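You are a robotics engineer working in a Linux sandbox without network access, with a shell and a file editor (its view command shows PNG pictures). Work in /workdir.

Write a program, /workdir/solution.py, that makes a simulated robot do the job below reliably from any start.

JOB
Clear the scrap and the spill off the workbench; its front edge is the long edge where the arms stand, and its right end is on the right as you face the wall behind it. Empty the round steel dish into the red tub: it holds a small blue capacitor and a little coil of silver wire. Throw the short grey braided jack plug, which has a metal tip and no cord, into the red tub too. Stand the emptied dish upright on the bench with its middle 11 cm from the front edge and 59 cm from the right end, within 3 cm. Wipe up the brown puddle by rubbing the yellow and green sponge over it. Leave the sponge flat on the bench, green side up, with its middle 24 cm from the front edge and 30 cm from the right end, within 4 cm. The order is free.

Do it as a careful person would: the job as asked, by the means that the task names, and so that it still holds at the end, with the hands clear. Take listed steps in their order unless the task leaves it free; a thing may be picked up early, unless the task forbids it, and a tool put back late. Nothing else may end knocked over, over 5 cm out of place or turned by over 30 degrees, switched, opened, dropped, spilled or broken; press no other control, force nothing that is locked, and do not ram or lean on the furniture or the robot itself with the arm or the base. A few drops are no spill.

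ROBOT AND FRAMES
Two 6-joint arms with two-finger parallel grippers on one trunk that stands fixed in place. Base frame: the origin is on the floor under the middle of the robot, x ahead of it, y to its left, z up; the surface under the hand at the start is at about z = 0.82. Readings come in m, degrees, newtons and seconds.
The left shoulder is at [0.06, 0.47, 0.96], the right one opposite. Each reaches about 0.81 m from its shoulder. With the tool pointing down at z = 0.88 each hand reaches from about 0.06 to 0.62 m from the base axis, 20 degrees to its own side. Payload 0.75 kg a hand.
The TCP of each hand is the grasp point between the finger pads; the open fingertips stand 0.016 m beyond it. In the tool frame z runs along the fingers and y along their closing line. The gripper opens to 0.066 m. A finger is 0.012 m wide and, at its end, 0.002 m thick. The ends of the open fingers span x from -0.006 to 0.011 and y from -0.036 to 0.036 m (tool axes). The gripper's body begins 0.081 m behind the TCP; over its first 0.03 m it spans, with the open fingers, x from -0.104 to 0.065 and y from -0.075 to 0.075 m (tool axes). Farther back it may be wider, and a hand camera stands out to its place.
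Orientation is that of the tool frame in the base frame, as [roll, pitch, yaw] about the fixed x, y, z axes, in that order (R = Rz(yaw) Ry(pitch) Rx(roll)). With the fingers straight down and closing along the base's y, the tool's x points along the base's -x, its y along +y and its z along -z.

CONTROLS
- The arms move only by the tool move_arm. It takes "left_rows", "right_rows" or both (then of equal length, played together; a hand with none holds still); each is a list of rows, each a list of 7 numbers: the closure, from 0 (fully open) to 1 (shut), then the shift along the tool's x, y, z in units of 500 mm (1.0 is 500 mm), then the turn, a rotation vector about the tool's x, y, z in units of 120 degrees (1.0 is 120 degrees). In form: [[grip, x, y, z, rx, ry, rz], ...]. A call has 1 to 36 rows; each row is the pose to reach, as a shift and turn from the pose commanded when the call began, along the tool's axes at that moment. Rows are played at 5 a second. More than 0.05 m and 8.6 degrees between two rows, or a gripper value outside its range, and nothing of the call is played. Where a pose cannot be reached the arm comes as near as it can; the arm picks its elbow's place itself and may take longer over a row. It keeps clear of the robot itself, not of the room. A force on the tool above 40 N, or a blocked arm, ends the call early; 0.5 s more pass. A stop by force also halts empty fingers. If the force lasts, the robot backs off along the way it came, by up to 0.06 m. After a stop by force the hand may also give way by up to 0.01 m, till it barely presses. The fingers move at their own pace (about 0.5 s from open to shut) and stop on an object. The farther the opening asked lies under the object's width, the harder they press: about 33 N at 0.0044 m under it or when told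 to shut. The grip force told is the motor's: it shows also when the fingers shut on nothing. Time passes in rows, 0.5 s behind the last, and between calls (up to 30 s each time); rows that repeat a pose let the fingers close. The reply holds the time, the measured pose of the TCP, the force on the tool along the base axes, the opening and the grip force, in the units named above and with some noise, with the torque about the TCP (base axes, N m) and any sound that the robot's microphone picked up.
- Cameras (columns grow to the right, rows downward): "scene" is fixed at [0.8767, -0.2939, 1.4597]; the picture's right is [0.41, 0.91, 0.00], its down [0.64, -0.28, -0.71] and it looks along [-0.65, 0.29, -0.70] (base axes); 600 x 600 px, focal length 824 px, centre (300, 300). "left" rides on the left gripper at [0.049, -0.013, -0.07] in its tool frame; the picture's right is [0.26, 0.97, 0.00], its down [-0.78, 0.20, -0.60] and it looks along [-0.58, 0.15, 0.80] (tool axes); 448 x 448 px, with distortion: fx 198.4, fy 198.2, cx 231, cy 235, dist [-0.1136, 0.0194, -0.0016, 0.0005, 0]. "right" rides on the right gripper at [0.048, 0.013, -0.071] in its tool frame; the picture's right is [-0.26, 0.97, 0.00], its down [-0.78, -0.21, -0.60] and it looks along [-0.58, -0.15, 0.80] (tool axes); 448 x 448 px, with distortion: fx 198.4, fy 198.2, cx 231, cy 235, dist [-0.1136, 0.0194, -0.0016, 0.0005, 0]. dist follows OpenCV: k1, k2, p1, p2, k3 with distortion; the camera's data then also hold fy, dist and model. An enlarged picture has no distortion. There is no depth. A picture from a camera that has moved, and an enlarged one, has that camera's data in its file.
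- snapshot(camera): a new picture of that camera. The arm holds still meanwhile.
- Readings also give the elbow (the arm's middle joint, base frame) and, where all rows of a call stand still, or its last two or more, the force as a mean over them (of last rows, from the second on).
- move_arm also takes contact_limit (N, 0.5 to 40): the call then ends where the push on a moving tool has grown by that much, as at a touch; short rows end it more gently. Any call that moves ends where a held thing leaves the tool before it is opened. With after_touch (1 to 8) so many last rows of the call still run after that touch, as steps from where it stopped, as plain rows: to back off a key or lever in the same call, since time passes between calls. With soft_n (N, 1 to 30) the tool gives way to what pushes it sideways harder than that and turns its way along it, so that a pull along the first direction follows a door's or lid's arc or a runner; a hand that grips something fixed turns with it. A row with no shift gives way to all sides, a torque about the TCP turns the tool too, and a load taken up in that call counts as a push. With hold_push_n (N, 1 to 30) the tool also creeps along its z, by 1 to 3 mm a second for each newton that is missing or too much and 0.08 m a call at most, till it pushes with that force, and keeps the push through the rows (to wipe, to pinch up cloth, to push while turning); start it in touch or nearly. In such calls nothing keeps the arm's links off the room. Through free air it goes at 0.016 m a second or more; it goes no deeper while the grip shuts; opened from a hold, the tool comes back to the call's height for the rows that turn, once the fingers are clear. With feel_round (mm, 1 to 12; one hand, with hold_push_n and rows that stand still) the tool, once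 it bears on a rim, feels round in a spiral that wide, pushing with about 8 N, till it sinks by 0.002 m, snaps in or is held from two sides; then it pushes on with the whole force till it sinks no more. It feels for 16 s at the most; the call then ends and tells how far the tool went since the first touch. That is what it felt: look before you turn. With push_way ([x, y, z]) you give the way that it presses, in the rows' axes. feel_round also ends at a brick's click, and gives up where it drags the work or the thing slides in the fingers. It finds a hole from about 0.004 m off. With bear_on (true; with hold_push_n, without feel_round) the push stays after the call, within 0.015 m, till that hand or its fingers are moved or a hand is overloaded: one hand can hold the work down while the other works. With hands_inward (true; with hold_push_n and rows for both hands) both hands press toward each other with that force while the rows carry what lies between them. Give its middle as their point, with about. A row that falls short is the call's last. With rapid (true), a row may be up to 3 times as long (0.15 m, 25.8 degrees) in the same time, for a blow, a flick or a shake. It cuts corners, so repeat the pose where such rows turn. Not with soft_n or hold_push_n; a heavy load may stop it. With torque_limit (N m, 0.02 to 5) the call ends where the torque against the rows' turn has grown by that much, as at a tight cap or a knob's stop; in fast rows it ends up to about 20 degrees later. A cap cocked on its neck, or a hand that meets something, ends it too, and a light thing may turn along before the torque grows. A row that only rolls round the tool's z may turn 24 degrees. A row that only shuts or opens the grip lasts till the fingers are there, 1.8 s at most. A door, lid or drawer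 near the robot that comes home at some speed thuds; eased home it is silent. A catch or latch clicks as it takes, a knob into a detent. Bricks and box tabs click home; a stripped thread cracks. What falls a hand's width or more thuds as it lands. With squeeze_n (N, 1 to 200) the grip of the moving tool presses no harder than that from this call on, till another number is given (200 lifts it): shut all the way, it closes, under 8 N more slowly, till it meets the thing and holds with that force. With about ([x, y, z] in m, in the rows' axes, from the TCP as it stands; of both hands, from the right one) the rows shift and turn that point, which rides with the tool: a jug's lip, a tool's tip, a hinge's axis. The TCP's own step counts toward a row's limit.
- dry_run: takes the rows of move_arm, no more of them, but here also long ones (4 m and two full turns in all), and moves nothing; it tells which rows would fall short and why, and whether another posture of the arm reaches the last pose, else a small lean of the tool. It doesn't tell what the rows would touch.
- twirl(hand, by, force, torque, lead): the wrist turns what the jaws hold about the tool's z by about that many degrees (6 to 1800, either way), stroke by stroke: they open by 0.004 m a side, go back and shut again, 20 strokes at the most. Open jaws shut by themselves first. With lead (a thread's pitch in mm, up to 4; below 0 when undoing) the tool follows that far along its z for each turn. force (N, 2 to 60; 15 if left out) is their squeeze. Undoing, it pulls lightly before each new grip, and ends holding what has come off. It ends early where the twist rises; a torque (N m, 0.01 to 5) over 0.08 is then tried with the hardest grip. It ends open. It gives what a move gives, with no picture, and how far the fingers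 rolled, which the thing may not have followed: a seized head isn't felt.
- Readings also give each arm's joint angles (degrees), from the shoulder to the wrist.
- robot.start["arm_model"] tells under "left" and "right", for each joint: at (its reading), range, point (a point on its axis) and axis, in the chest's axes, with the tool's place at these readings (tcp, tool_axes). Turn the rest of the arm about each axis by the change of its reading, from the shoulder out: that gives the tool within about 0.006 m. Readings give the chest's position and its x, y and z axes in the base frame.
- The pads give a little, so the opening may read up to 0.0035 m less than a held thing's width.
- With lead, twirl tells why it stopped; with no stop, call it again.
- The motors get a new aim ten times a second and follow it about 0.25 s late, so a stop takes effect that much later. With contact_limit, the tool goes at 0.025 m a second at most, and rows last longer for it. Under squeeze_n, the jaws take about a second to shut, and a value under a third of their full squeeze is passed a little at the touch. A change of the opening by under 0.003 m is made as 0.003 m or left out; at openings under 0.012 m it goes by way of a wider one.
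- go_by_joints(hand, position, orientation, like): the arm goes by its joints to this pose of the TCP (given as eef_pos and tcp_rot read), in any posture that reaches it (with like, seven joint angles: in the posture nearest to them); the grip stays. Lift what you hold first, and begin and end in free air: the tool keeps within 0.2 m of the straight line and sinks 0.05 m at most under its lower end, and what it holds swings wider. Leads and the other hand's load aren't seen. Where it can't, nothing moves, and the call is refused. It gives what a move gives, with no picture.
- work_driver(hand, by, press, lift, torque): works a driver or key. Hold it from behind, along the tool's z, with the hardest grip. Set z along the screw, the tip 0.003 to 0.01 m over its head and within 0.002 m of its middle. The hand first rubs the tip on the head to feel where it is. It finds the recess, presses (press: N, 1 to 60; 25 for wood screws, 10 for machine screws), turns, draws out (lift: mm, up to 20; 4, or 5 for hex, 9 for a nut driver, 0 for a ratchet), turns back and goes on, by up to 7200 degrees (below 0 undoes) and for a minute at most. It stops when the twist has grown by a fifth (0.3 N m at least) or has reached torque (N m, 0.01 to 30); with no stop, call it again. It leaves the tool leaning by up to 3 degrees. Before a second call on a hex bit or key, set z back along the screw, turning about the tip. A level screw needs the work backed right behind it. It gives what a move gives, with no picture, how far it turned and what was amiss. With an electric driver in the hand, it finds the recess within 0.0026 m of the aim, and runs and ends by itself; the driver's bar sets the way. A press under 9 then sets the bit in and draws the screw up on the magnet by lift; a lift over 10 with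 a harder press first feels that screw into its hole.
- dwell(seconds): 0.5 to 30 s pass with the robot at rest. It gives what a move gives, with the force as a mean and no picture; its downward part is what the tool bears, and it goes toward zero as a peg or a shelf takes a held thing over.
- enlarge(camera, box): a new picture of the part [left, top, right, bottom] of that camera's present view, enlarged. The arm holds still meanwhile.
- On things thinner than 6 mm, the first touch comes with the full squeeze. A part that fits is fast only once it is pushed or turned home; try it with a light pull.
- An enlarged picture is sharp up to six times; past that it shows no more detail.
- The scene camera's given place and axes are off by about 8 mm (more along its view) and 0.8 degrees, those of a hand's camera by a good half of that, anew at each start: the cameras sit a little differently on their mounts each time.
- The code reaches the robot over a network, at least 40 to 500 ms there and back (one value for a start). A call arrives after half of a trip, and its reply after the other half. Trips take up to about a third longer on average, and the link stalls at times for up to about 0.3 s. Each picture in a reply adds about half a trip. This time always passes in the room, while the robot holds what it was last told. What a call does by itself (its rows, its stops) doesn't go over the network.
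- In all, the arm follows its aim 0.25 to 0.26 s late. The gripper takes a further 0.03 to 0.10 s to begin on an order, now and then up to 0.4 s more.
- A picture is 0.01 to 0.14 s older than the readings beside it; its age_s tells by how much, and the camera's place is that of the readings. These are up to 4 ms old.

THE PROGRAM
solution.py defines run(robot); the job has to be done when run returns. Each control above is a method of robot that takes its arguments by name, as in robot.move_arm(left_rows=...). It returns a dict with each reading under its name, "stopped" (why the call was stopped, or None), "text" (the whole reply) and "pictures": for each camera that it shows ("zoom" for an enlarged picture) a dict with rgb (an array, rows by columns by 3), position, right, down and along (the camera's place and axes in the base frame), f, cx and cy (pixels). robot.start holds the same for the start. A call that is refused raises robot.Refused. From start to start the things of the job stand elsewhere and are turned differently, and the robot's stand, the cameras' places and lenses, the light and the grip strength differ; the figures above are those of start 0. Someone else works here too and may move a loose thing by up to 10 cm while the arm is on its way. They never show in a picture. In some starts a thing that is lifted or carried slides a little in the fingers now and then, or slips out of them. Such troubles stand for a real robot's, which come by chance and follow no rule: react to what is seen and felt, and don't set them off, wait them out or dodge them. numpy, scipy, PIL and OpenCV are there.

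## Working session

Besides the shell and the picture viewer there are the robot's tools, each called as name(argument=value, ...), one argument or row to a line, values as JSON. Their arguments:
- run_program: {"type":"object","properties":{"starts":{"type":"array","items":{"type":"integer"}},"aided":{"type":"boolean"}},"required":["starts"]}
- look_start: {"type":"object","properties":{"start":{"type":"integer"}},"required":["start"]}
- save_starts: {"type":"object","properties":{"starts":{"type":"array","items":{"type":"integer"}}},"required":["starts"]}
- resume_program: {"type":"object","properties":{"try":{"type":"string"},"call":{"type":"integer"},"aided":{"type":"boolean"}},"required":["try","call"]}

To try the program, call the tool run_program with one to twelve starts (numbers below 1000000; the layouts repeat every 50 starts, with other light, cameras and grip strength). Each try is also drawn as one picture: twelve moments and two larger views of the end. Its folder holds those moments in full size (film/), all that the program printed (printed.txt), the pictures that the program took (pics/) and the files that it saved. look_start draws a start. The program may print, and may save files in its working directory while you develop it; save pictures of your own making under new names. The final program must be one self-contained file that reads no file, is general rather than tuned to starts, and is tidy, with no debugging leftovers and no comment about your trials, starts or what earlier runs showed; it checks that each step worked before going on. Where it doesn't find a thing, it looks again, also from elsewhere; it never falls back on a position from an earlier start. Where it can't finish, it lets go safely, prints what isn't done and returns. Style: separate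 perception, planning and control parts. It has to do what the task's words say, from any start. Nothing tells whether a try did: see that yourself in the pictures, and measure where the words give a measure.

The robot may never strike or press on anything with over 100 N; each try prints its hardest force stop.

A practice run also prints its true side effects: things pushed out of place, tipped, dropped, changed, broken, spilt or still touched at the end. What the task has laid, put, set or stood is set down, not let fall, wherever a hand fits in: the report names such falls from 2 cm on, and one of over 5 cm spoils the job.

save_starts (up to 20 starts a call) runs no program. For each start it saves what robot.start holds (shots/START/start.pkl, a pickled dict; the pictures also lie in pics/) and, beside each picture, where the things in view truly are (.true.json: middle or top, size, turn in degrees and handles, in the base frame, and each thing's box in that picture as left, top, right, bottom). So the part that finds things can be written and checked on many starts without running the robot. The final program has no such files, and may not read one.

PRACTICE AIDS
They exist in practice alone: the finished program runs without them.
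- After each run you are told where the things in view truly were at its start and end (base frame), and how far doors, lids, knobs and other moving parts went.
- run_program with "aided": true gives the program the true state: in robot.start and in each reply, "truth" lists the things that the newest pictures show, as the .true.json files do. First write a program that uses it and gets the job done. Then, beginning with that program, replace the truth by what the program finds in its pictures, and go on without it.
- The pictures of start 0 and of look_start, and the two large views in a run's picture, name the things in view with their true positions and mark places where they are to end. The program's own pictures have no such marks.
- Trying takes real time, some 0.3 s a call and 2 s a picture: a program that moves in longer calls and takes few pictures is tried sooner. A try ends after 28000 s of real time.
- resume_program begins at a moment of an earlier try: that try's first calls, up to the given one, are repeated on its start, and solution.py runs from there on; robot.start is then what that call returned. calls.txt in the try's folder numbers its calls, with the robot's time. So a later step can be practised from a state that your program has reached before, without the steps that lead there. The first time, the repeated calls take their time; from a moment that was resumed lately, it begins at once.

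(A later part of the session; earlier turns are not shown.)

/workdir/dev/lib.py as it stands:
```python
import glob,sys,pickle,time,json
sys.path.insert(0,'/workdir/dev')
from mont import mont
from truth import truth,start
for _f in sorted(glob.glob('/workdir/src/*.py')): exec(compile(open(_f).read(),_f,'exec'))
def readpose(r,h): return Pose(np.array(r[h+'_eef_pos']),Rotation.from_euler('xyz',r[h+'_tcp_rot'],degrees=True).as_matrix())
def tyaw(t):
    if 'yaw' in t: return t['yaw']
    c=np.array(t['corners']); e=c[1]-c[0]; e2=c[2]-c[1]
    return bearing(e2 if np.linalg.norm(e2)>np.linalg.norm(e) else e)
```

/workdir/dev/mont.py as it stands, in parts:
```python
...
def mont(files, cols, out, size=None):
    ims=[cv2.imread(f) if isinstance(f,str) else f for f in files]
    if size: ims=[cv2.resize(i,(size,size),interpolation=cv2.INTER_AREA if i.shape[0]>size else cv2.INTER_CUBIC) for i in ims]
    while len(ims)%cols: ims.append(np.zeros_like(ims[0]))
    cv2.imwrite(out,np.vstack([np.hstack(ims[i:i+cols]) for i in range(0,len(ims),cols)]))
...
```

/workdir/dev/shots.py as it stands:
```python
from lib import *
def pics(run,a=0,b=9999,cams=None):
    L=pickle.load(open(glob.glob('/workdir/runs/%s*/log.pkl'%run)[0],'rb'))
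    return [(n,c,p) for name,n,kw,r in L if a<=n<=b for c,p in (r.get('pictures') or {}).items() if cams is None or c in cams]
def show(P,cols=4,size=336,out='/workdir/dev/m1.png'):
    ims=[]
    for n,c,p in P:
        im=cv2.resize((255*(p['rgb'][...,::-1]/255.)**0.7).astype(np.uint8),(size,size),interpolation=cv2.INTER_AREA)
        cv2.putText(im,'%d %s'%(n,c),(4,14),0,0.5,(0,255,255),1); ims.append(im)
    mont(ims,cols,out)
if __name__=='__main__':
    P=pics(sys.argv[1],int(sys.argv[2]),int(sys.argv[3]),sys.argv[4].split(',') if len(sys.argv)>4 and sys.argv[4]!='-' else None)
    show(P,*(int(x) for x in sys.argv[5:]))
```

```bash
cd /workdir; ls runs/011_start0 runs/011_start0/* | head -80; cat runs/011_start0/notes.txt | cut -c1-220
```

```text
runs/011_start0/calls.txt
runs/011_start0/film.png
runs/011_start0/log.pkl
runs/011_start0/notes.txt
runs/011_start0/printed.txt
runs/011_start0/solution.py

runs/011_start0:
calls.txt
film
film.png
log.pkl
notes.txt
pics
printed.txt
solution.py

runs/011_start0/film:
00_0s.png
01_17s.png
02_59s.png
03_84s.png
04_102s.png
05_126s.png
06_139s.png
07_152s.png
08_183s.png
09_218s.png
10_261s.png
11_290s.png

runs/011_start0/pics:
000_left.json
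000_left.png
000_right.json
000_right.png
000_scene.json
000_scene.png
003_right.json
003_right.png
005_right.json
005_right.png
008_right.json
008_right.png
010_left.json
010_left.png
012_left.json
012_left.png
015_scene.json
015_scene.png
016_zoom.json
016_zoom.png
021_left.json
021_left.png
024_left.json
024_left.png
026_left.json
026_left.png
030_left.json
030_left.png
033_left.json
033_left.png
039_left.json
039_left.png
040_zoom.json
040_zoom.png
045_scene.json
045_scene.png
046_zoom.json
046_zoom.png
050_right.json
050_right.png
055_right.json
055_right.png
059_right.json
059_right.png
061_right.json
061_right.png
063_right.json
063_right.png
  1   1.0     moved right Pose([ 0.2984 -0.1914  1.1   ] yaw 0.1 tilt 0.5) err [ 0.3  0.2 -2.8] [-0.2 -0.   0. ] F [-9.8, -12.1, -10.6] w 0.0659
  2   2.2     moved right Pose([ 0.33 -0.16  1.06] yaw 0.0 tilt 0.0) err [0.  1.1 0.9] [-0.4  0.3  0. ] F [-12.2, -12.3, -7.1] w 0.0659
  4   4.7     moved right Pose([ 0.36 -0.33  1.1 ] yaw 0.0 tilt 0.0) err [ 2.8  2.3 -2.4] [ 1.1 -0.3 -0.2] F [14.5, 8, 5.9] w 0.0659
  6   6.6     moved right Pose([ 0.31 -0.44  1.11] yaw 0.0 tilt 0.0) err [-0.6 -2.1  0. ] [ 0.3  0.4 -0. ] F [12.7, 1.9, 7.2] w 0.0659
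  8   8.3     moved left Pose([0.36 0.03 1.04] yaw 0.0 tilt 0.0) err [-1.8 -0.8 -0.9] [ 0.6  0.3 -0.1] F [-15.8, 21.3, -9.8] w 0.0659
 10  11.5     moved left Pose([0.38 0.3  1.04] yaw 0.0 tilt 0.0) err [-0.4 -2.6 -9.7] [-0.5  0.5  0. ] F [15.1, -9, 4.6] w 0.0659
 11  11.5 route 0.8412 1.08
 12  15.2     moved left Pose([0.27 0.42 1.08] yaw 0.0 tilt 0.0) err [-2.   4.5 -1.5] [-0.1  0.4  0.3] F [11.1, -3.7, 6] w 0.0659
 13  15.2 find_edges [ 0.2339 -0.5501] -0.8115
 14  15.2 plan_pinches left 0 Pose([0.    0.    0.015] yaw -180.0 tilt 0.0)
 14  15.2 route 0.22 1.079
 16  54.9     moved left Pose([0.4053 0.1394 0.875 ] yaw -20.8 tilt 0.0) err [ 0.5 -2.1 -0.6] [-0.1  0.  -0.3] F [-13.7, 14.9, -2.4] w 0.0259
 17  54.9   look left 74 Pose([0.4063 0.1381 0.8729] yaw -21.2 tilt 0.3) [ 1.2  1.  -1.1] [ 0.3 -0.3  4.4]
 17  54.9 find plug Thing(0.4020 0.1411 156.8) true [[0.398, 0.142, 0.824], 158, 0]
 18  58.7     moved left Pose([0.402  0.1411 0.847 ] yaw -23.2 tilt 0.0) err [ 0.1 -2.7 -0.7] [ 0.3  0.  -0.2] F [2.5, -2.5, 5.3] w 0.0259
 19  58.7   look left 73 Pose([0.4024 0.1387 0.8465] yaw -23.4 tilt 0.3) [ 1.4  1.3 -0.9] [ 0.3 -0.4  4.4]
 19  58.7 find plug Thing(0.4020 0.1410 159.3) true [[0.398, 0.142, 0.824], 158, 0]
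 20  61.5     moved left Pose([0.402 0.141 0.835] yaw -20.7 tilt 0.0) err [-1.  -1.2  0.3] [ 0.2  0.2 -0.7] F [3.7, -4.1, 16] w 0.0262
 21  61.5   look left 73 Pose([0.401  0.1396 0.8354] yaw -21.4 tilt 0.3) [ 1.3  1.1 -0.8] [ 0.3 -0.3  4.4]
 22  64.3 grip left [0] 0.0062 32.9
 23  66.2     moved left Pose([0.4016 0.1404 0.8604] yaw -21.0 tilt 0.3) err [ -2.3   1.6 -10.5] [0.2 0.6 0. ] F [-1.1, 1.7, -9.4] w 0.0062
 24  66.2   look left 71 Pose([0.3994 0.142  0.8498] yaw -21.0 tilt 0.9) [ 1.4  1.1 -0.9] [ 0.4 -0.3  4.4]
 24  66.2      held? dish [[0.48, -0.13, 0.834], -90, 0] cap [[0.497, -0.124, 0.83], -90, 0] coil [[0.465, -0.13, 0.827], -90, 0] plug [[0.396, 0.141, 0.839], 159, 1]
 24  66.2 plan_drop 1.321 Pose([0.4706 0.0217 0.8721] yaw -47.5 tilt 20.0)
 24  66.2 route 0.418 0.9166
 25  71.5     moved left Pose([0.4706 0.0217 0.9166] yaw -47.5 tilt 20.0) err [ 1.4 -1.1  3.6] [0.2 0.1 0.1] F [-16, 16.6, -2.9] w 0.0062
 26  71.5   look left 73 Pose([0.4731 0.0213 0.9192] yaw -47.6 tilt 20.0) [ 2.4  1.8 -1.9] [-0.8  0.8  4.3]
 26  71.5      held? dish [[0.48, -0.13, 0.834], -90, 0] cap [[0.497, -0.124, 0.83], -90, 0] coil [[0.465, -0.13, 0.827], -90, 0] plug [[0.471, 0.017, 0.909], 133, 20]
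 26  71.5 find tub Thing(0.4732 0.0191 123.7) true [[0.468, 0.02, 0.847], 34, 0]
 26  71.5 plan_drop 1.333 Pose([0.4718 0.0206 0.8721] yaw -47.5 tilt 20.0)
 27  75.9     moved left Pose([0.4718 0.0206 0.8721] yaw -47.5 tilt 20.0) err [ 0.7 -0.9  1.8] [-0.  -0.4 -0.1] F [4.1, -2.9, 6.1] w 0.0062
 28  77.8 grip left [0.02] 0.0203 0.1
 29  79.7     moved left Pose([0.4718 0.0206 0.9166] yaw -47.5 tilt 20.0) err [-0.3  2.2 -6.6] [0.7 0.4 0.3] F [-1, 0.3, -8.7] w 0.0203
 30  81.3     moved left Pose([0.4718 0.0206 0.9466] yaw -47.5 tilt 20.0) err [ 1.4  0.3 -0.1] [ 0.1 -0.2  0.2] F [1.2, -1.2, -8.2] w 0.0659
 31  81.3   look left 69 Pose([0.473  0.0208 0.9462] yaw -47.3 tilt 20.2) [ 2.2  1.8 -2.2] [-0.9  0.8  4.3]
 32  81.3 route 0.5551 1.08
 34  92.2     moved left Pose([0.27 0.42 1.08] yaw 0.0 tilt 0.0) err [-3.9  4.5  2.2] [-1.5 -1.   0.6] F [10.2, -4, 6] w 0.0659
 35  92.2 find dish Thing(0.4855 -0.1307 0.0) true [[0.48, -0.13, 0.834], -90, 0]
 35  92.2 find tub Thing(0.4721 0.0202 33.8) true [[0.468, 0.02, 0.847], 34, 0]
 35  92.2 find sponge Thing(0.4652 -0.2326 156.9) true [[0.46, -0.232, 0.836], None, None]
 36  92.2 find_capacitor Thing(0.5032 -0.1299 116.8)
 36  92.2 plan_dish_grasp right 1.219 Pose([-0.0067  0.0369  0.0262] yaw 7.5 tilt 42.0)
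 36  92.2 route 0.3046 1.113
 38 105.0     moved right Pose([ 0.4788 -0.0938  0.8962] yaw 7.5 tilt 42.0) err [ 0.1  1.6 -7.1] [-0.4  0.4  0.4] F [-10.2, -14.7, 2.4] w 0.0219
 39 105.0   look right 61 Pose([ 0.4786 -0.0919  0.8849] yaw 8.6 tilt 40.4) [ 0.8  0.7 -3.2] [1.2 0.2 0.7]
 39 105.0 find dish Thing(0.4839 -0.1297 0.0) true [[0.48, -0.13, 0.834], -90, 0]
 40 107.9     moved right Pose([ 0.4772 -0.0928  0.8722] yaw 7.5 tilt 42.0) err [-0.4  0.1 -7.4] [-0.5  0.6  0. ] F [2.2, 2.8, 6] w 0.0219
 41 109.0     moved right Pose([ 0.4772 -0.0928  0.8722] yaw 7.5 tilt 42.0) err [ -1.3  -1.4 -10.6] [-0.8  0.5  0.2] F [10.8, 13.4, -4.2] w 0.0219
 42 110.2     moved right Pose([ 0.4772 -0.0928  0.8722] yaw 7.5 tilt 42.0) err [-0.4  0.6 -3.3] [-0.3  0.   0.2] F [2.8, 2.6, -8.5] w 0.0219
 43 110.2   look right 82 Pose([ 0.4767 -0.0923  0.8685] yaw 7.8 tilt 41.9) [ 0.6  0.5 -3.5] [1.  0.2 0.7]
 43 110.2 find dish Thing(0.4843 -0.1300 0.0) true [[0.48, -0.13, 0.834], -90, 0]
 44 113.4     moved right Pose([ 0.4776 -0.0931  0.8462] yaw 7.5 tilt 42.0) err [1.9 0.8 4.3] [ 0.2 -0.2 -0. ] F [0.5, 3.2, 4.5] w 0.0219
 45 114.2     moved right Pose([ 0.4776 -0.0931  0.8462] yaw 7.5 tilt 42.0) err [-0.2 -1.   0.4] [ 0.2 -0.2 -0.2] F [2.4, 4, 5.7] w 0.0219
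 46 114.2   look right 39 Pose([ 0.4772 -0.0943  0.8458] yaw 7.2 tilt 42.4) [ 0.4  0.3 -4.3] [ 1.5 -0.   0.6]
 47 116.8 grip right [0] 0.0054 33.5
 48 116.8   look right 37 Pose([ 0.4772 -0.0939  0.8439] yaw 8.0 tilt 42.5) [ 0.9  0.3 -4.4] [ 1.4 -0.2  0.7]
 48 116.8      held? dish [[0.479, -0.128, 0.834], -91, 0] cap [[0.496, -0.123, 0.83], -91, 0] coil [[0.464, -0.129, 0.827], -93, 0] plug [[0.473, 0.01, 0.826], 149, 90]
 49 119.3     moved right Pose([ 0.4772 -0.0939  0.8639] yaw 8.0 tilt 42.5) err [-1.5 -1.8 -5.4] [ 0.1  0.5 -0.6] F [0.5, -0.3, -10.1] w 0.0041
 50 119.3   look right 69 Pose([ 0.4753 -0.0956  0.8591] yaw 7.4 tilt 41.7) [ 0.5  0.4 -3.8] [1.2 0.  0.7]
 50 119.3      held? dish [[0.478, -0.128, 0.841], -92, 12] cap [[0.495, -0.122, 0.839], -93, 12] coil [[0.463, -0.126, 0.834], -94, 12] plug [[0.473, 0.01, 0.826], 149, 90]
 50 119.3 route 0.3966 0.9191
 52 128.5     moved right Pose([0.4031 0.0745 0.9162] yaw 37.4 tilt 42.0) err [-1.7 -0.3 -1.4] [-0.2 -0.3 -0.1] F [-1.7, -4, 2.3] w 0.0041
 53 128.5   look right 62 Pose([0.4021 0.0741 0.9157] yaw 37.2 tilt 42.0) [ 1.1  0.3 -2.8] [1.3 0.2 0.6]
 53 128.5      held? dish [[0.42, 0.05, 0.896], -62, 13] cap [[0.432, 0.063, 0.894], -63, 13] coil [[0.406, 0.044, 0.888], -64, 13] plug [[0.473, 0.01, 0.826], 149, 90]
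 53 128.5 find tub None true [[0.468, 0.02, 0.847], 34, 0]
 56 137.8     moved right Pose([0.4723 0.0398 0.9648] yaw -49.8 tilt 75.0) err [-1.7  1.6  8.2] [ 0.6 -0.4  0.4] F [2.1, 3.1, 4.4] w 0.0038
 57 139.3 SOUND [heard: thud]
 57 139.3     moved right Pose([0.4807 0.0299 0.9641] yaw -72.3 tilt 82.8) err [-1.1 -1.3  0.3] [-0.   0.1  0.1] F [1.4, 3.5, 5.6] w 0.0038
 60 139.3   look right 41 Pose([0.4827 0.0275 0.9681] yaw -72.4 tilt 81.8) [ 4.2 -0.8  0.9] [ 0.3 -0.  -1.7]
 60 139.3      held? dish [[0.456, 0.039, 0.938], -176, 108] cap [[0.494, 0.003, 0.828], 3, 108] coil [[0.446, 0.043, 0.825], -150, 0] plug [[0.467, -0.014, 0.826], -165, 135]
 61 144.2     moved right Pose([0.4889 0.0202 0.9612] yaw -89.0 tilt 90.6) err [ 0.4 -0.9  0.2] [0.1 0.2 0.1] F [-18.3, -10.9, 4.6] w 0.0038
 64 144.2   look right 22 Pose([0.4898 0.0195 0.9611] yaw -88.9 tilt 90.6) [ 4.7 -0.6  0.6] [ 0.2  0.3 -1.7]
 64 144.2      held? dish [[0.46, 0.034, 0.936], 176, 119] cap [[0.494, 0.003, 0.828], 3, 108] coil [[0.446, 0.043, 0.825], -150, 0] plug [[0.467, -0.014, 0.826], -165, 135]
 65 148.5     moved right Pose([0.4967 0.011  0.9562] yaw -99.8 tilt 98.5) err [-0.6  0.3 -1.7] [0.1 0.4 0.3] F [-18.3, -10.9, 6.6] w 0.0038
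 68 148.5   look right 21 Pose([0.496  0.0104 0.9552] yaw -99.4 tilt 98.5) [ 4.6 -1.4  1.4] [ 0.   0.3 -1.8]
 68 148.5      held? dish [[0.464, 0.029, 0.936], 171, 129] cap [[0.494, 0.003, 0.828], 3, 108] coil [[0.446, 0.043, 0.825], -150, 0] plug [[0.467, -0.014, 0.826], -165, 135]
 69 152.3     moved right Pose([0.5037 0.0026 0.971 ] yaw -106.7 tilt 106.2) err [ 2.   0.2 -1.1] [-0.1  0.3  0. ] F [-18.1, -10.1, 5.3] w 0.0038
 72 152.3   look right 36 Pose([0.5055 0.0015 0.9702] yaw -106.7 tilt 106.2) [ 4.4 -2.7  1.7] [ 0.1  0.4 -2. ]
 72 152.3      held? dish [[0.472, 0.023, 0.956], 166, 138] cap [[0.494, 0.003, 0.828], 3, 108] coil [[0.446, 0.043, 0.825], -150, 0] plug [[0.467, -0.014, 0.826], -165, 135]
 74 162.7     moved right Pose([0.4031 0.0745 0.9162] yaw 37.4 tilt 42.0) err [-0.2  1.8  1.8] [ 0.2 -0.5  0.6] F [2.2, 3.9, 7.2] w 0.0038
 75 162.7   look right 52 Pose([0.3998 0.0791 0.9134] yaw 40.6 tilt 43.4) [ 1.3  0.1 -2.9] [1.3 0.2 0.6]
 75 162.7      held? dish [[0.42, 0.057, 0.895], -57, 14] cap [[0.494, 0.003, 0.828], 3, 108] coil [[0.446, 0.043, 0.825], -150, 0] plug [[0.467, -0.014, 0.826], -165, 135]
 75 162.7 route 0.6437 0.9662
 77 171.8     moved right Pose([0.3165 0.0269 0.8662] yaw -255.0 tilt 42.0) err [0.3 0.1 1.4] [ 0.2  0.3 -0.1] F [2.9, 2.4, 5.8] w 0.0038
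 78 171.8   look right 55 Pose([0.3226 0.0249 0.8679] yaw -256.3 tilt 41.5) [ 7.1 -2.  -2.5] [ 0.4  0.2 -0.6]
 78 171.8      held? dish [[0.349, 0.037, 0.849], 5, 14] cap [[0.494, 0.003, 0.828], 3, 108] coil [[0.446, 0.043, 0.825], -150, 0] plug [[0.467, -0.014, 0.826], -165, 135]
 79 175.1     moved right Pose([0.3165 0.0269 0.8462] yaw -255.0 tilt 42.0) err [1.9 2.6 7.4] [ 0.8 -0.7 -0.1] F [3.5, 2.1, 8] w 0.0043
 80 176.1     moved right Pose([0.3165 0.0269 0.8462] yaw -255.0 tilt 42.0) err [0.1 1.5 3.7] [ 0.7 -0.7  0.4] F [2.9, 5.2, 11.3] w 0.0046
 81 177.0     moved right Pose([0.3165 0.0269 0.8462] yaw -255.0 tilt 42.0) err [-0.7  0.9  2.1] [ 0.3 -0.3  0.3] F [-9.5, -10.9, 10.2] w 0.0051
 82 177.0   look right 52 Pose([0.3158 0.0277 0.8479] yaw -254.8 tilt 42.0) [ 7.1 -2.1 -2.8] [ 0.3 -0.  -0.7]
 82 177.0      held? dish [[0.344, 0.042, 0.836], 8, 4] cap [[0.494, 0.003, 0.828], 3, 108] coil [[0.446, 0.043, 0.825], -150, 0] plug [[0.467, -0.014, 0.826], -165, 135]
 83 180.1 grip right [0.022] 0.0219 0
 84 182.5     moved right Pose([0.317  0.028  0.8986] yaw -254.9 tilt 42.3) err [ -2.1  -6.4 -16. ] [ 0.3 -0.8  0.2] F [1.2, 4.3, -8.9] w 0.0219
 85 182.5   look right 63 Pose([0.3149 0.0218 0.8828] yaw -254.6 tilt 42.5) [ 7.1 -1.9 -2.6] [ 0.4  0.1 -0.6]
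 85 182.5 find dish Thing(0.3490 0.0406 0.0) true [[0.345, 0.042, 0.834], 7, 0]
 86 182.5 route 0.2825 1.1
 88 192.9     moved right Pose([ 0.27 -0.42  1.1 ] yaw 0.0 tilt 0.0) err [-0.5 -1.1  6.4] [ 2.  -1.2 -0.4] F [-1.2, 1, -10.2] w 0.0659
 89 192.9 find dish Thing(0.3505 0.0414 0.0) true [[0.345, 0.042, 0.834], 7, 0]
 89 192.9 find tub Thing(0.4711 0.0204 34.3) true [[0.467, 0.02, 0.847], 34, 0]
 89 192.9 find sponge Thing(0.4652 -0.2326 156.9) true [[0.46, -0.232, 0.836], None, None]
 89 192.9 plan_straddle 0 right
 89 192.9 route 0.3501 1.106
 91 201.4     moved right Pose([ 0.4683 -0.2254  0.9075] yaw -23.1 tilt 12.0) err [0.8 0.4 0.8] [-0.2 -0.4  0.3] F [-17.7, -13, -2.5] w 0.0659
 92 201.4   look right 69 Pose([ 0.4632 -0.2212  0.9097] yaw -22.4 tilt 10.7) [ 1.2  1.8 -1.3] [ 1.5 -0.8 -0. ]
 92 201.4 find sponge Thing(0.4649 -0.2324 156.9) true [[0.46, -0.232, 0.836], None, None]
 93 205.9     moved right Pose([ 0.468  -0.2252  0.8805] yaw -23.1 tilt 12.0) err [-0.1 -0.6 -0.3] [-0.4  0.3  0.1] F [-14.7, -9, 0.4] w 0.0659
 95 212.1     moved right Pose([ 0.4618 -0.2398  0.845 ] yaw -23.1 tilt 0.0) err [ 0.3  0.5 -0.6] [-0.   0.1 -0.2] F [2.3, 3.8, 6.5] w 0.0659
 96 212.1   look right 77 Pose([ 0.4622 -0.2402  0.8453] yaw -23.4 tilt 0.1) [ 1.3  0.9 -0.4] [ 1.6 -0.9 -0.1]
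 97 214.7 STOP stopped in row 1 (right hand): the held thing left the tool; the commanded pose is now the measured one
 98 216.4 grip right [0.042] 0.0408 7.2
 99 217.8     moved right Pose([ 0.4621 -0.2408  0.8578] yaw -23.4 tilt 0.2) err [-1.1 -0.8 -5.6] [-0.3  0.5  0. ] F [-1.7, -1.4, -8.4] w 0.0408
 99 217.8 plan_wipe 0 Pose([ 0.332 -0.056  0.82 ] yaw -120.0 tilt 180.0) 96
 99 217.8 route 0.2888 0.8922
101 229.6     moved right Pose([ 0.332  -0.056   0.8578] yaw 59.8 tilt 0.2) err [ 0.3 -0.9 -2.1] [-0.6 -0.   0.3] F [3.4, 3.9, 5.9] w 0.0408
102 229.6   look right 66 Pose([ 0.3327 -0.0593  0.8545] yaw 59.8 tilt 1.5) [ 1.7 -1.5 -1.6] [ 1.3  0.3 -0.3]
107 254.8     moved right Pose([ 0.332  -0.056   0.8388] yaw 59.8 tilt 0.2) err [11.4 -7.5  0.2] [-0.4 -0.7 -0.6] F [15.7, 16.1, 3.3] w 0.0408
108 256.5     moved right Pose([ 0.332  -0.056   0.8608] yaw 59.8 tilt 0.2) err [ -5.7   2.9 -10.6] [-0.8  0.8  0.1] F [-0.6, -2.7, -9.1] w 0.0408
108 256.5 plan_sponge_rest -0.5415 Thing(0.4781 -0.2535 180.0) [-0.068  0.     0.   ]
108 256.5 route 0.1881 0.8578
109 261.1     moved right Pose([ 0.4781 -0.2536  0.8578] yaw -0.2 tilt 0.2) err [-5.1  3.9  4.4] [1.4 0.3 0.2] F [-12.3, -6.9, 1.5] w 0.0408
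110 261.1   look right 73 Pose([ 0.4727 -0.2481  0.8635] yaw 0.0 tilt 1.8) [ 1.4  0.  -0.3] [ 1.4 -0.7 -0.3]
111 264.3     moved right Pose([ 0.4781 -0.2536  0.8428] yaw -0.2 tilt 0.2) err [1.1 2.2 0.5] [ 0.4 -0.5 -0.2] F [-15.7, -7.6, 4.1] w 0.0408
112 265.1     moved right Pose([ 0.4781 -0.2536  0.8428] yaw -0.2 tilt 0.2) err [1.7 1.2 0.1] [ 0.1 -0.4 -0.1] F [-13.6, -6.6, 1.8] w 0.0408
113 266.0     moved right Pose([ 0.4781 -0.2536  0.8428] yaw -0.2 tilt 0.2) err [ 0.4 -0.2  0.3] [-0.1  0.   0. ] F [5.7, 4.2, 1.6] w 0.0408
114 268.2 grip right [0.066] 0.0659 0.1
115 272.5     moved right Pose([ 0.4106 -0.254   0.843 ] yaw -0.2 tilt 0.1) err [-0.7 -0.3 -3.8] [-0.3  0.5  0. ] F [15.9, 8.4, -4.8] w 0.0659
116 274.6     moved right Pose([ 0.4099 -0.2543  0.8892] yaw -0.2 tilt 0.6) err [-0.8 -0.4 -0.4] [ 0.1  0.  -0.1] F [-1.5, -1, -9.6] w 0.0659
117 274.6   look right 77 Pose([ 0.4085 -0.2543  0.8885] yaw -0.3 tilt 0.6) [ 0.8  0.4 -0.6] [ 1.4 -0.7 -0.3]
117 274.6 find sponge Thing(0.4751 -0.2549 1.7) true [[0.471, -0.254, 0.836], None, None]
117 274.6 route 0.274 0.95
118 280.2     moved right Pose([ 0.3831 -0.0896  0.95  ] yaw 0.0 tilt 0.0) err [ 1.2 -0.5  2.7] [ 0.  -0.3 -0.3] F [-14.7, -18.1, -5.3] w 0.0659
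119 280.2   look right 65 Pose([ 0.3837 -0.0886  0.9525] yaw -0.1 tilt 0.1) [ 0.2  1.9 -0.8] [ 1.5 -0.4 -0.1]
119 280.2 route 0.5298 1.1
121 289.3     moved right Pose([ 0.27 -0.42  1.1 ] yaw 0.0 tilt 0.0) err [-2.  -0.9  4.1] [ 0.2 -0.5 -0.1] F [1.4, 1.3, -10.3] w 0.0659
```

View /workdir/start0/pics/000_scene.png

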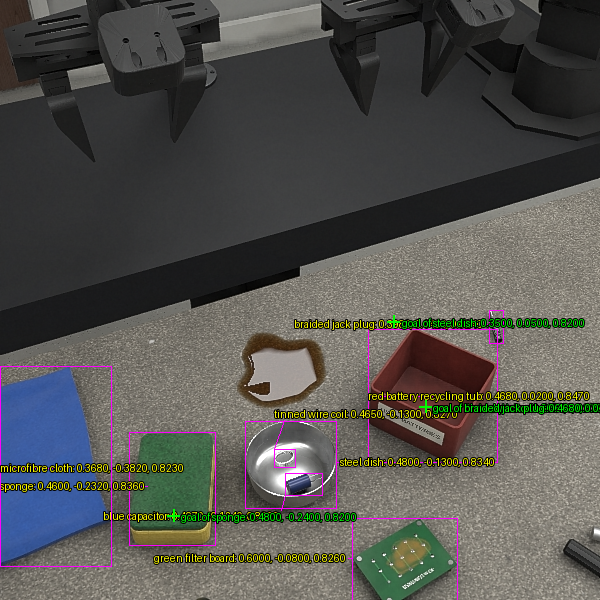

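```bash
cd /workdir/dev; python shots.py 011_start0 19 85 - 6 270; python - <<'E'
import pickle
L=pickle.load(open('/workdir/runs/011_start0/log.pkl','rb'))
print([(n,list(r.get('pictures') or {})) for name,n,kw,r in L if r.get('pictures')])
print([k for k in L[5][3]])
E
cat /workdir/runs/011_start0/printed.txt | head -20; head -5 /workdir/runs/011_start0/calls.txt | cut -c1-300
```

```text
[(0, ['scene', 'right', 'left']), (3, ['right']), (5, ['right']), (7, ['right']), (9, ['left']), (11, ['left']), (13, ['scene']), (14, ['zoom']), (17, ['left']), (19, ['left']), (21, ['left']), (24, ['left']), (26, ['left']), (31, ['left']), (32, ['zoom']), (35, ['scene']), (36, ['zoom']), (39, ['right']), (43, ['right']), (46, ['right']), (48, ['right']), (50, ['right']), (53, ['right']), (54, ['scene']), (58, ['scene']), (59, ['zoom']), (60, ['right']), (62, ['scene']), (63, ['zoom']), (64, ['right']), (66, ['scene']), (67, ['zoom']), (68, ['right']), (70, ['scene']), (71, ['zoom']), (72, ['right']), (75, ['right']), (78, ['right']), (82, ['right']), (85, ['right']), (86, ['zoom']), (89, ['scene']), (92, ['right']), (96, ['right']), (102, ['right']), (110, ['right']), (117, ['right']), (119, ['right']), (122, ['scene']), (123, ['zoom']), (124, ['zoom']), (125, ['zoom'])]
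['stopped', 'taken', 'truth', 'pictures']
1 1.0 s move_arm
2 2.2 s move_arm
3 2.4 s snapshot
4 4.7 s move_arm
5 4.9 s snapshot
```

View /workdir/dev/m1.png

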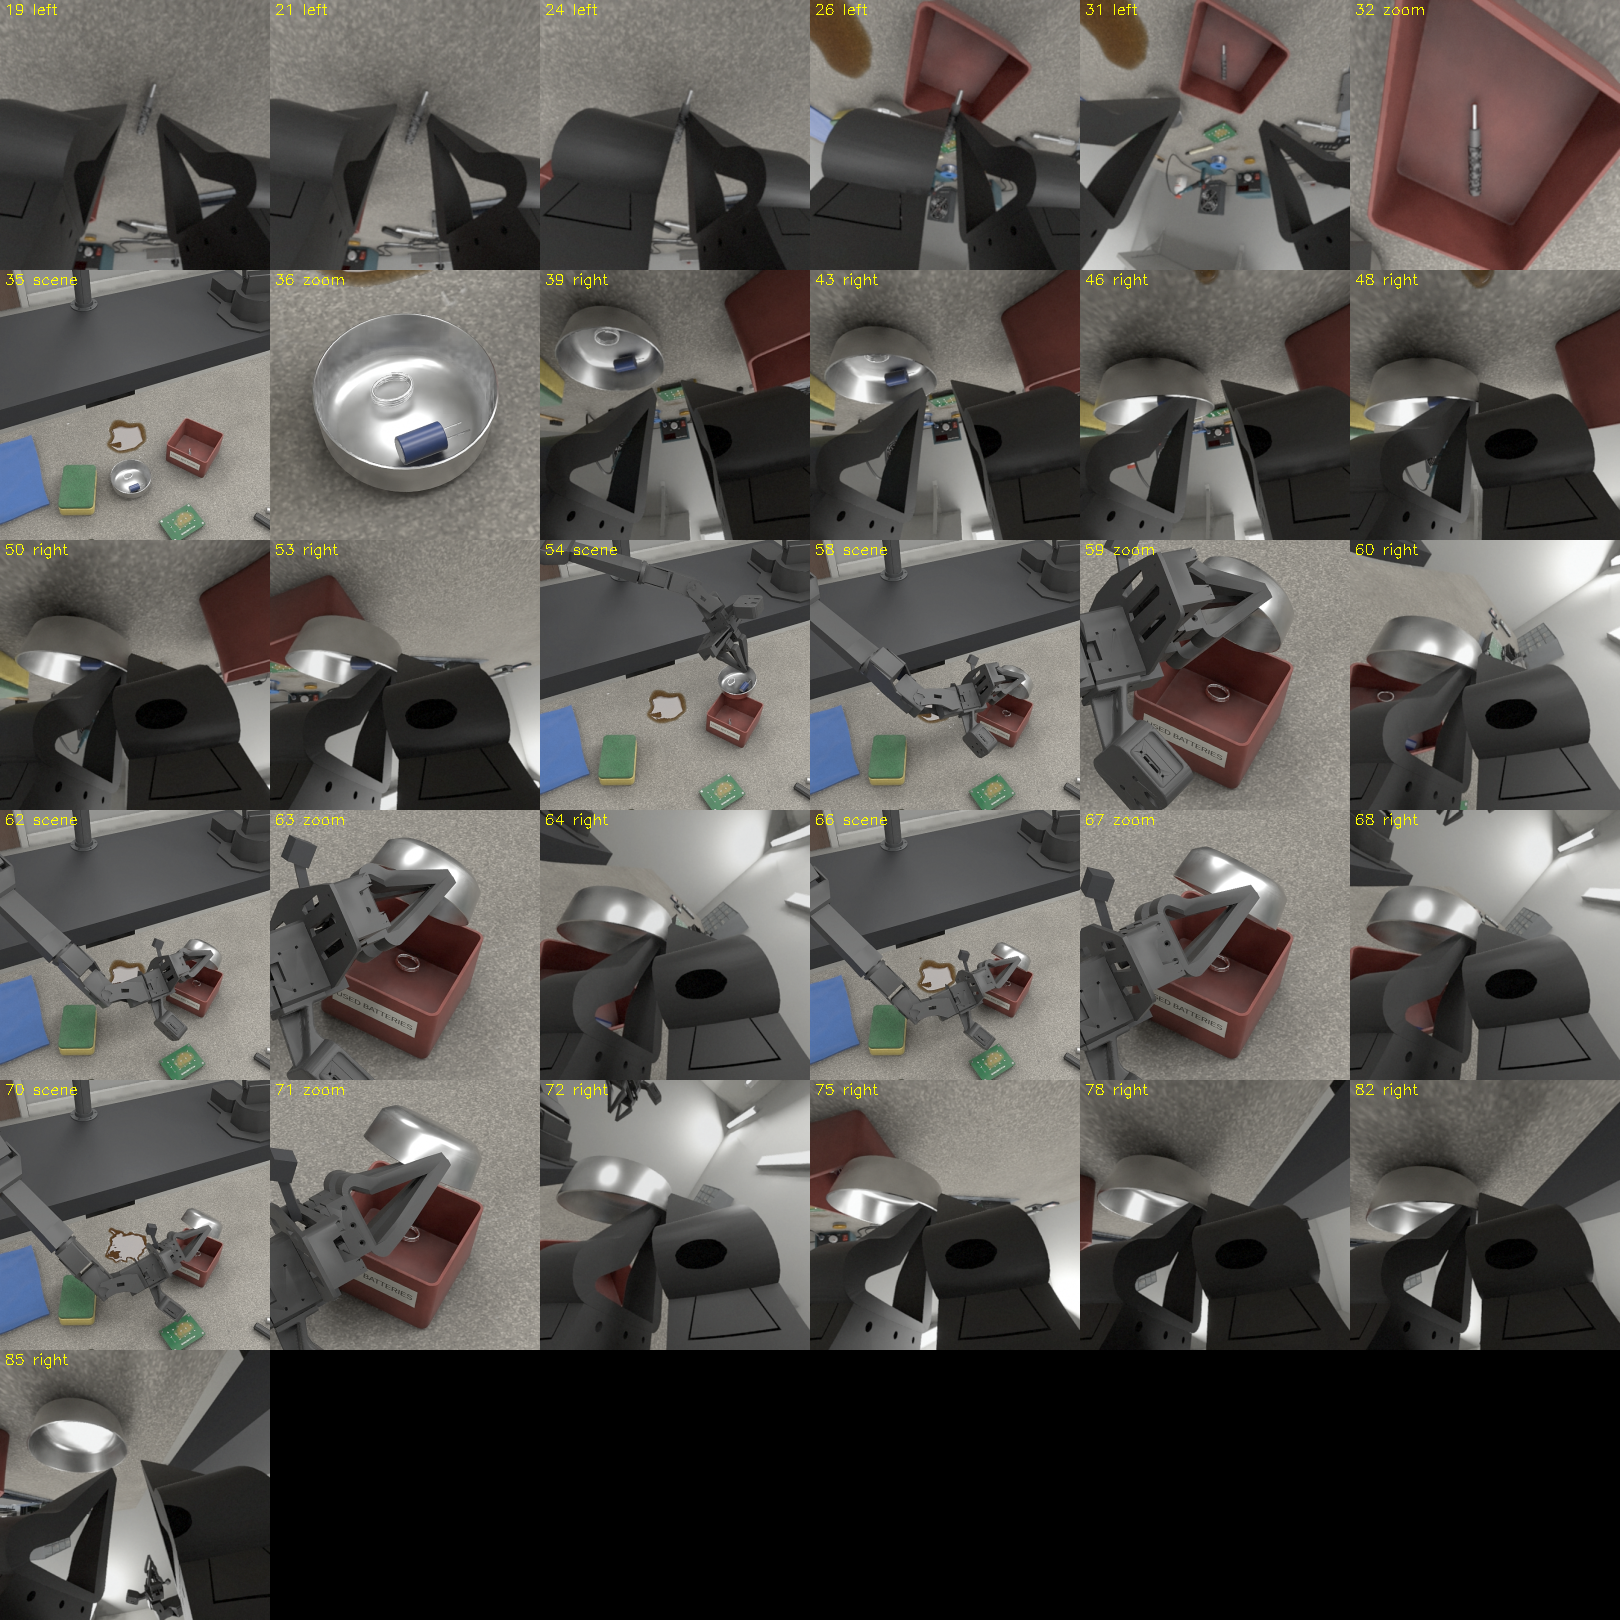

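```bash
cd /workdir/dev; python - <<'E'
from shots import *
P=pics('011_start0',35,125,['scene'])
ims=[]
for n,c,p in P:
    if n in (35,66,70,89,122):
        im=cv2.resize(p['rgb'][250:500,150:400,::-1],(500,500),interpolation=cv2.INTER_CUBIC); cv2.putText(im,str(n),(4,14),0,0.5,(0,255,255),1); ims.append(im)
P=pics('011_start0',123,123); ims.append(cv2.resize(P[0][2]['rgb'][...,::-1],(500,500)))
mont(ims,3,'m1.png')
E
```

```text
(no output)
```

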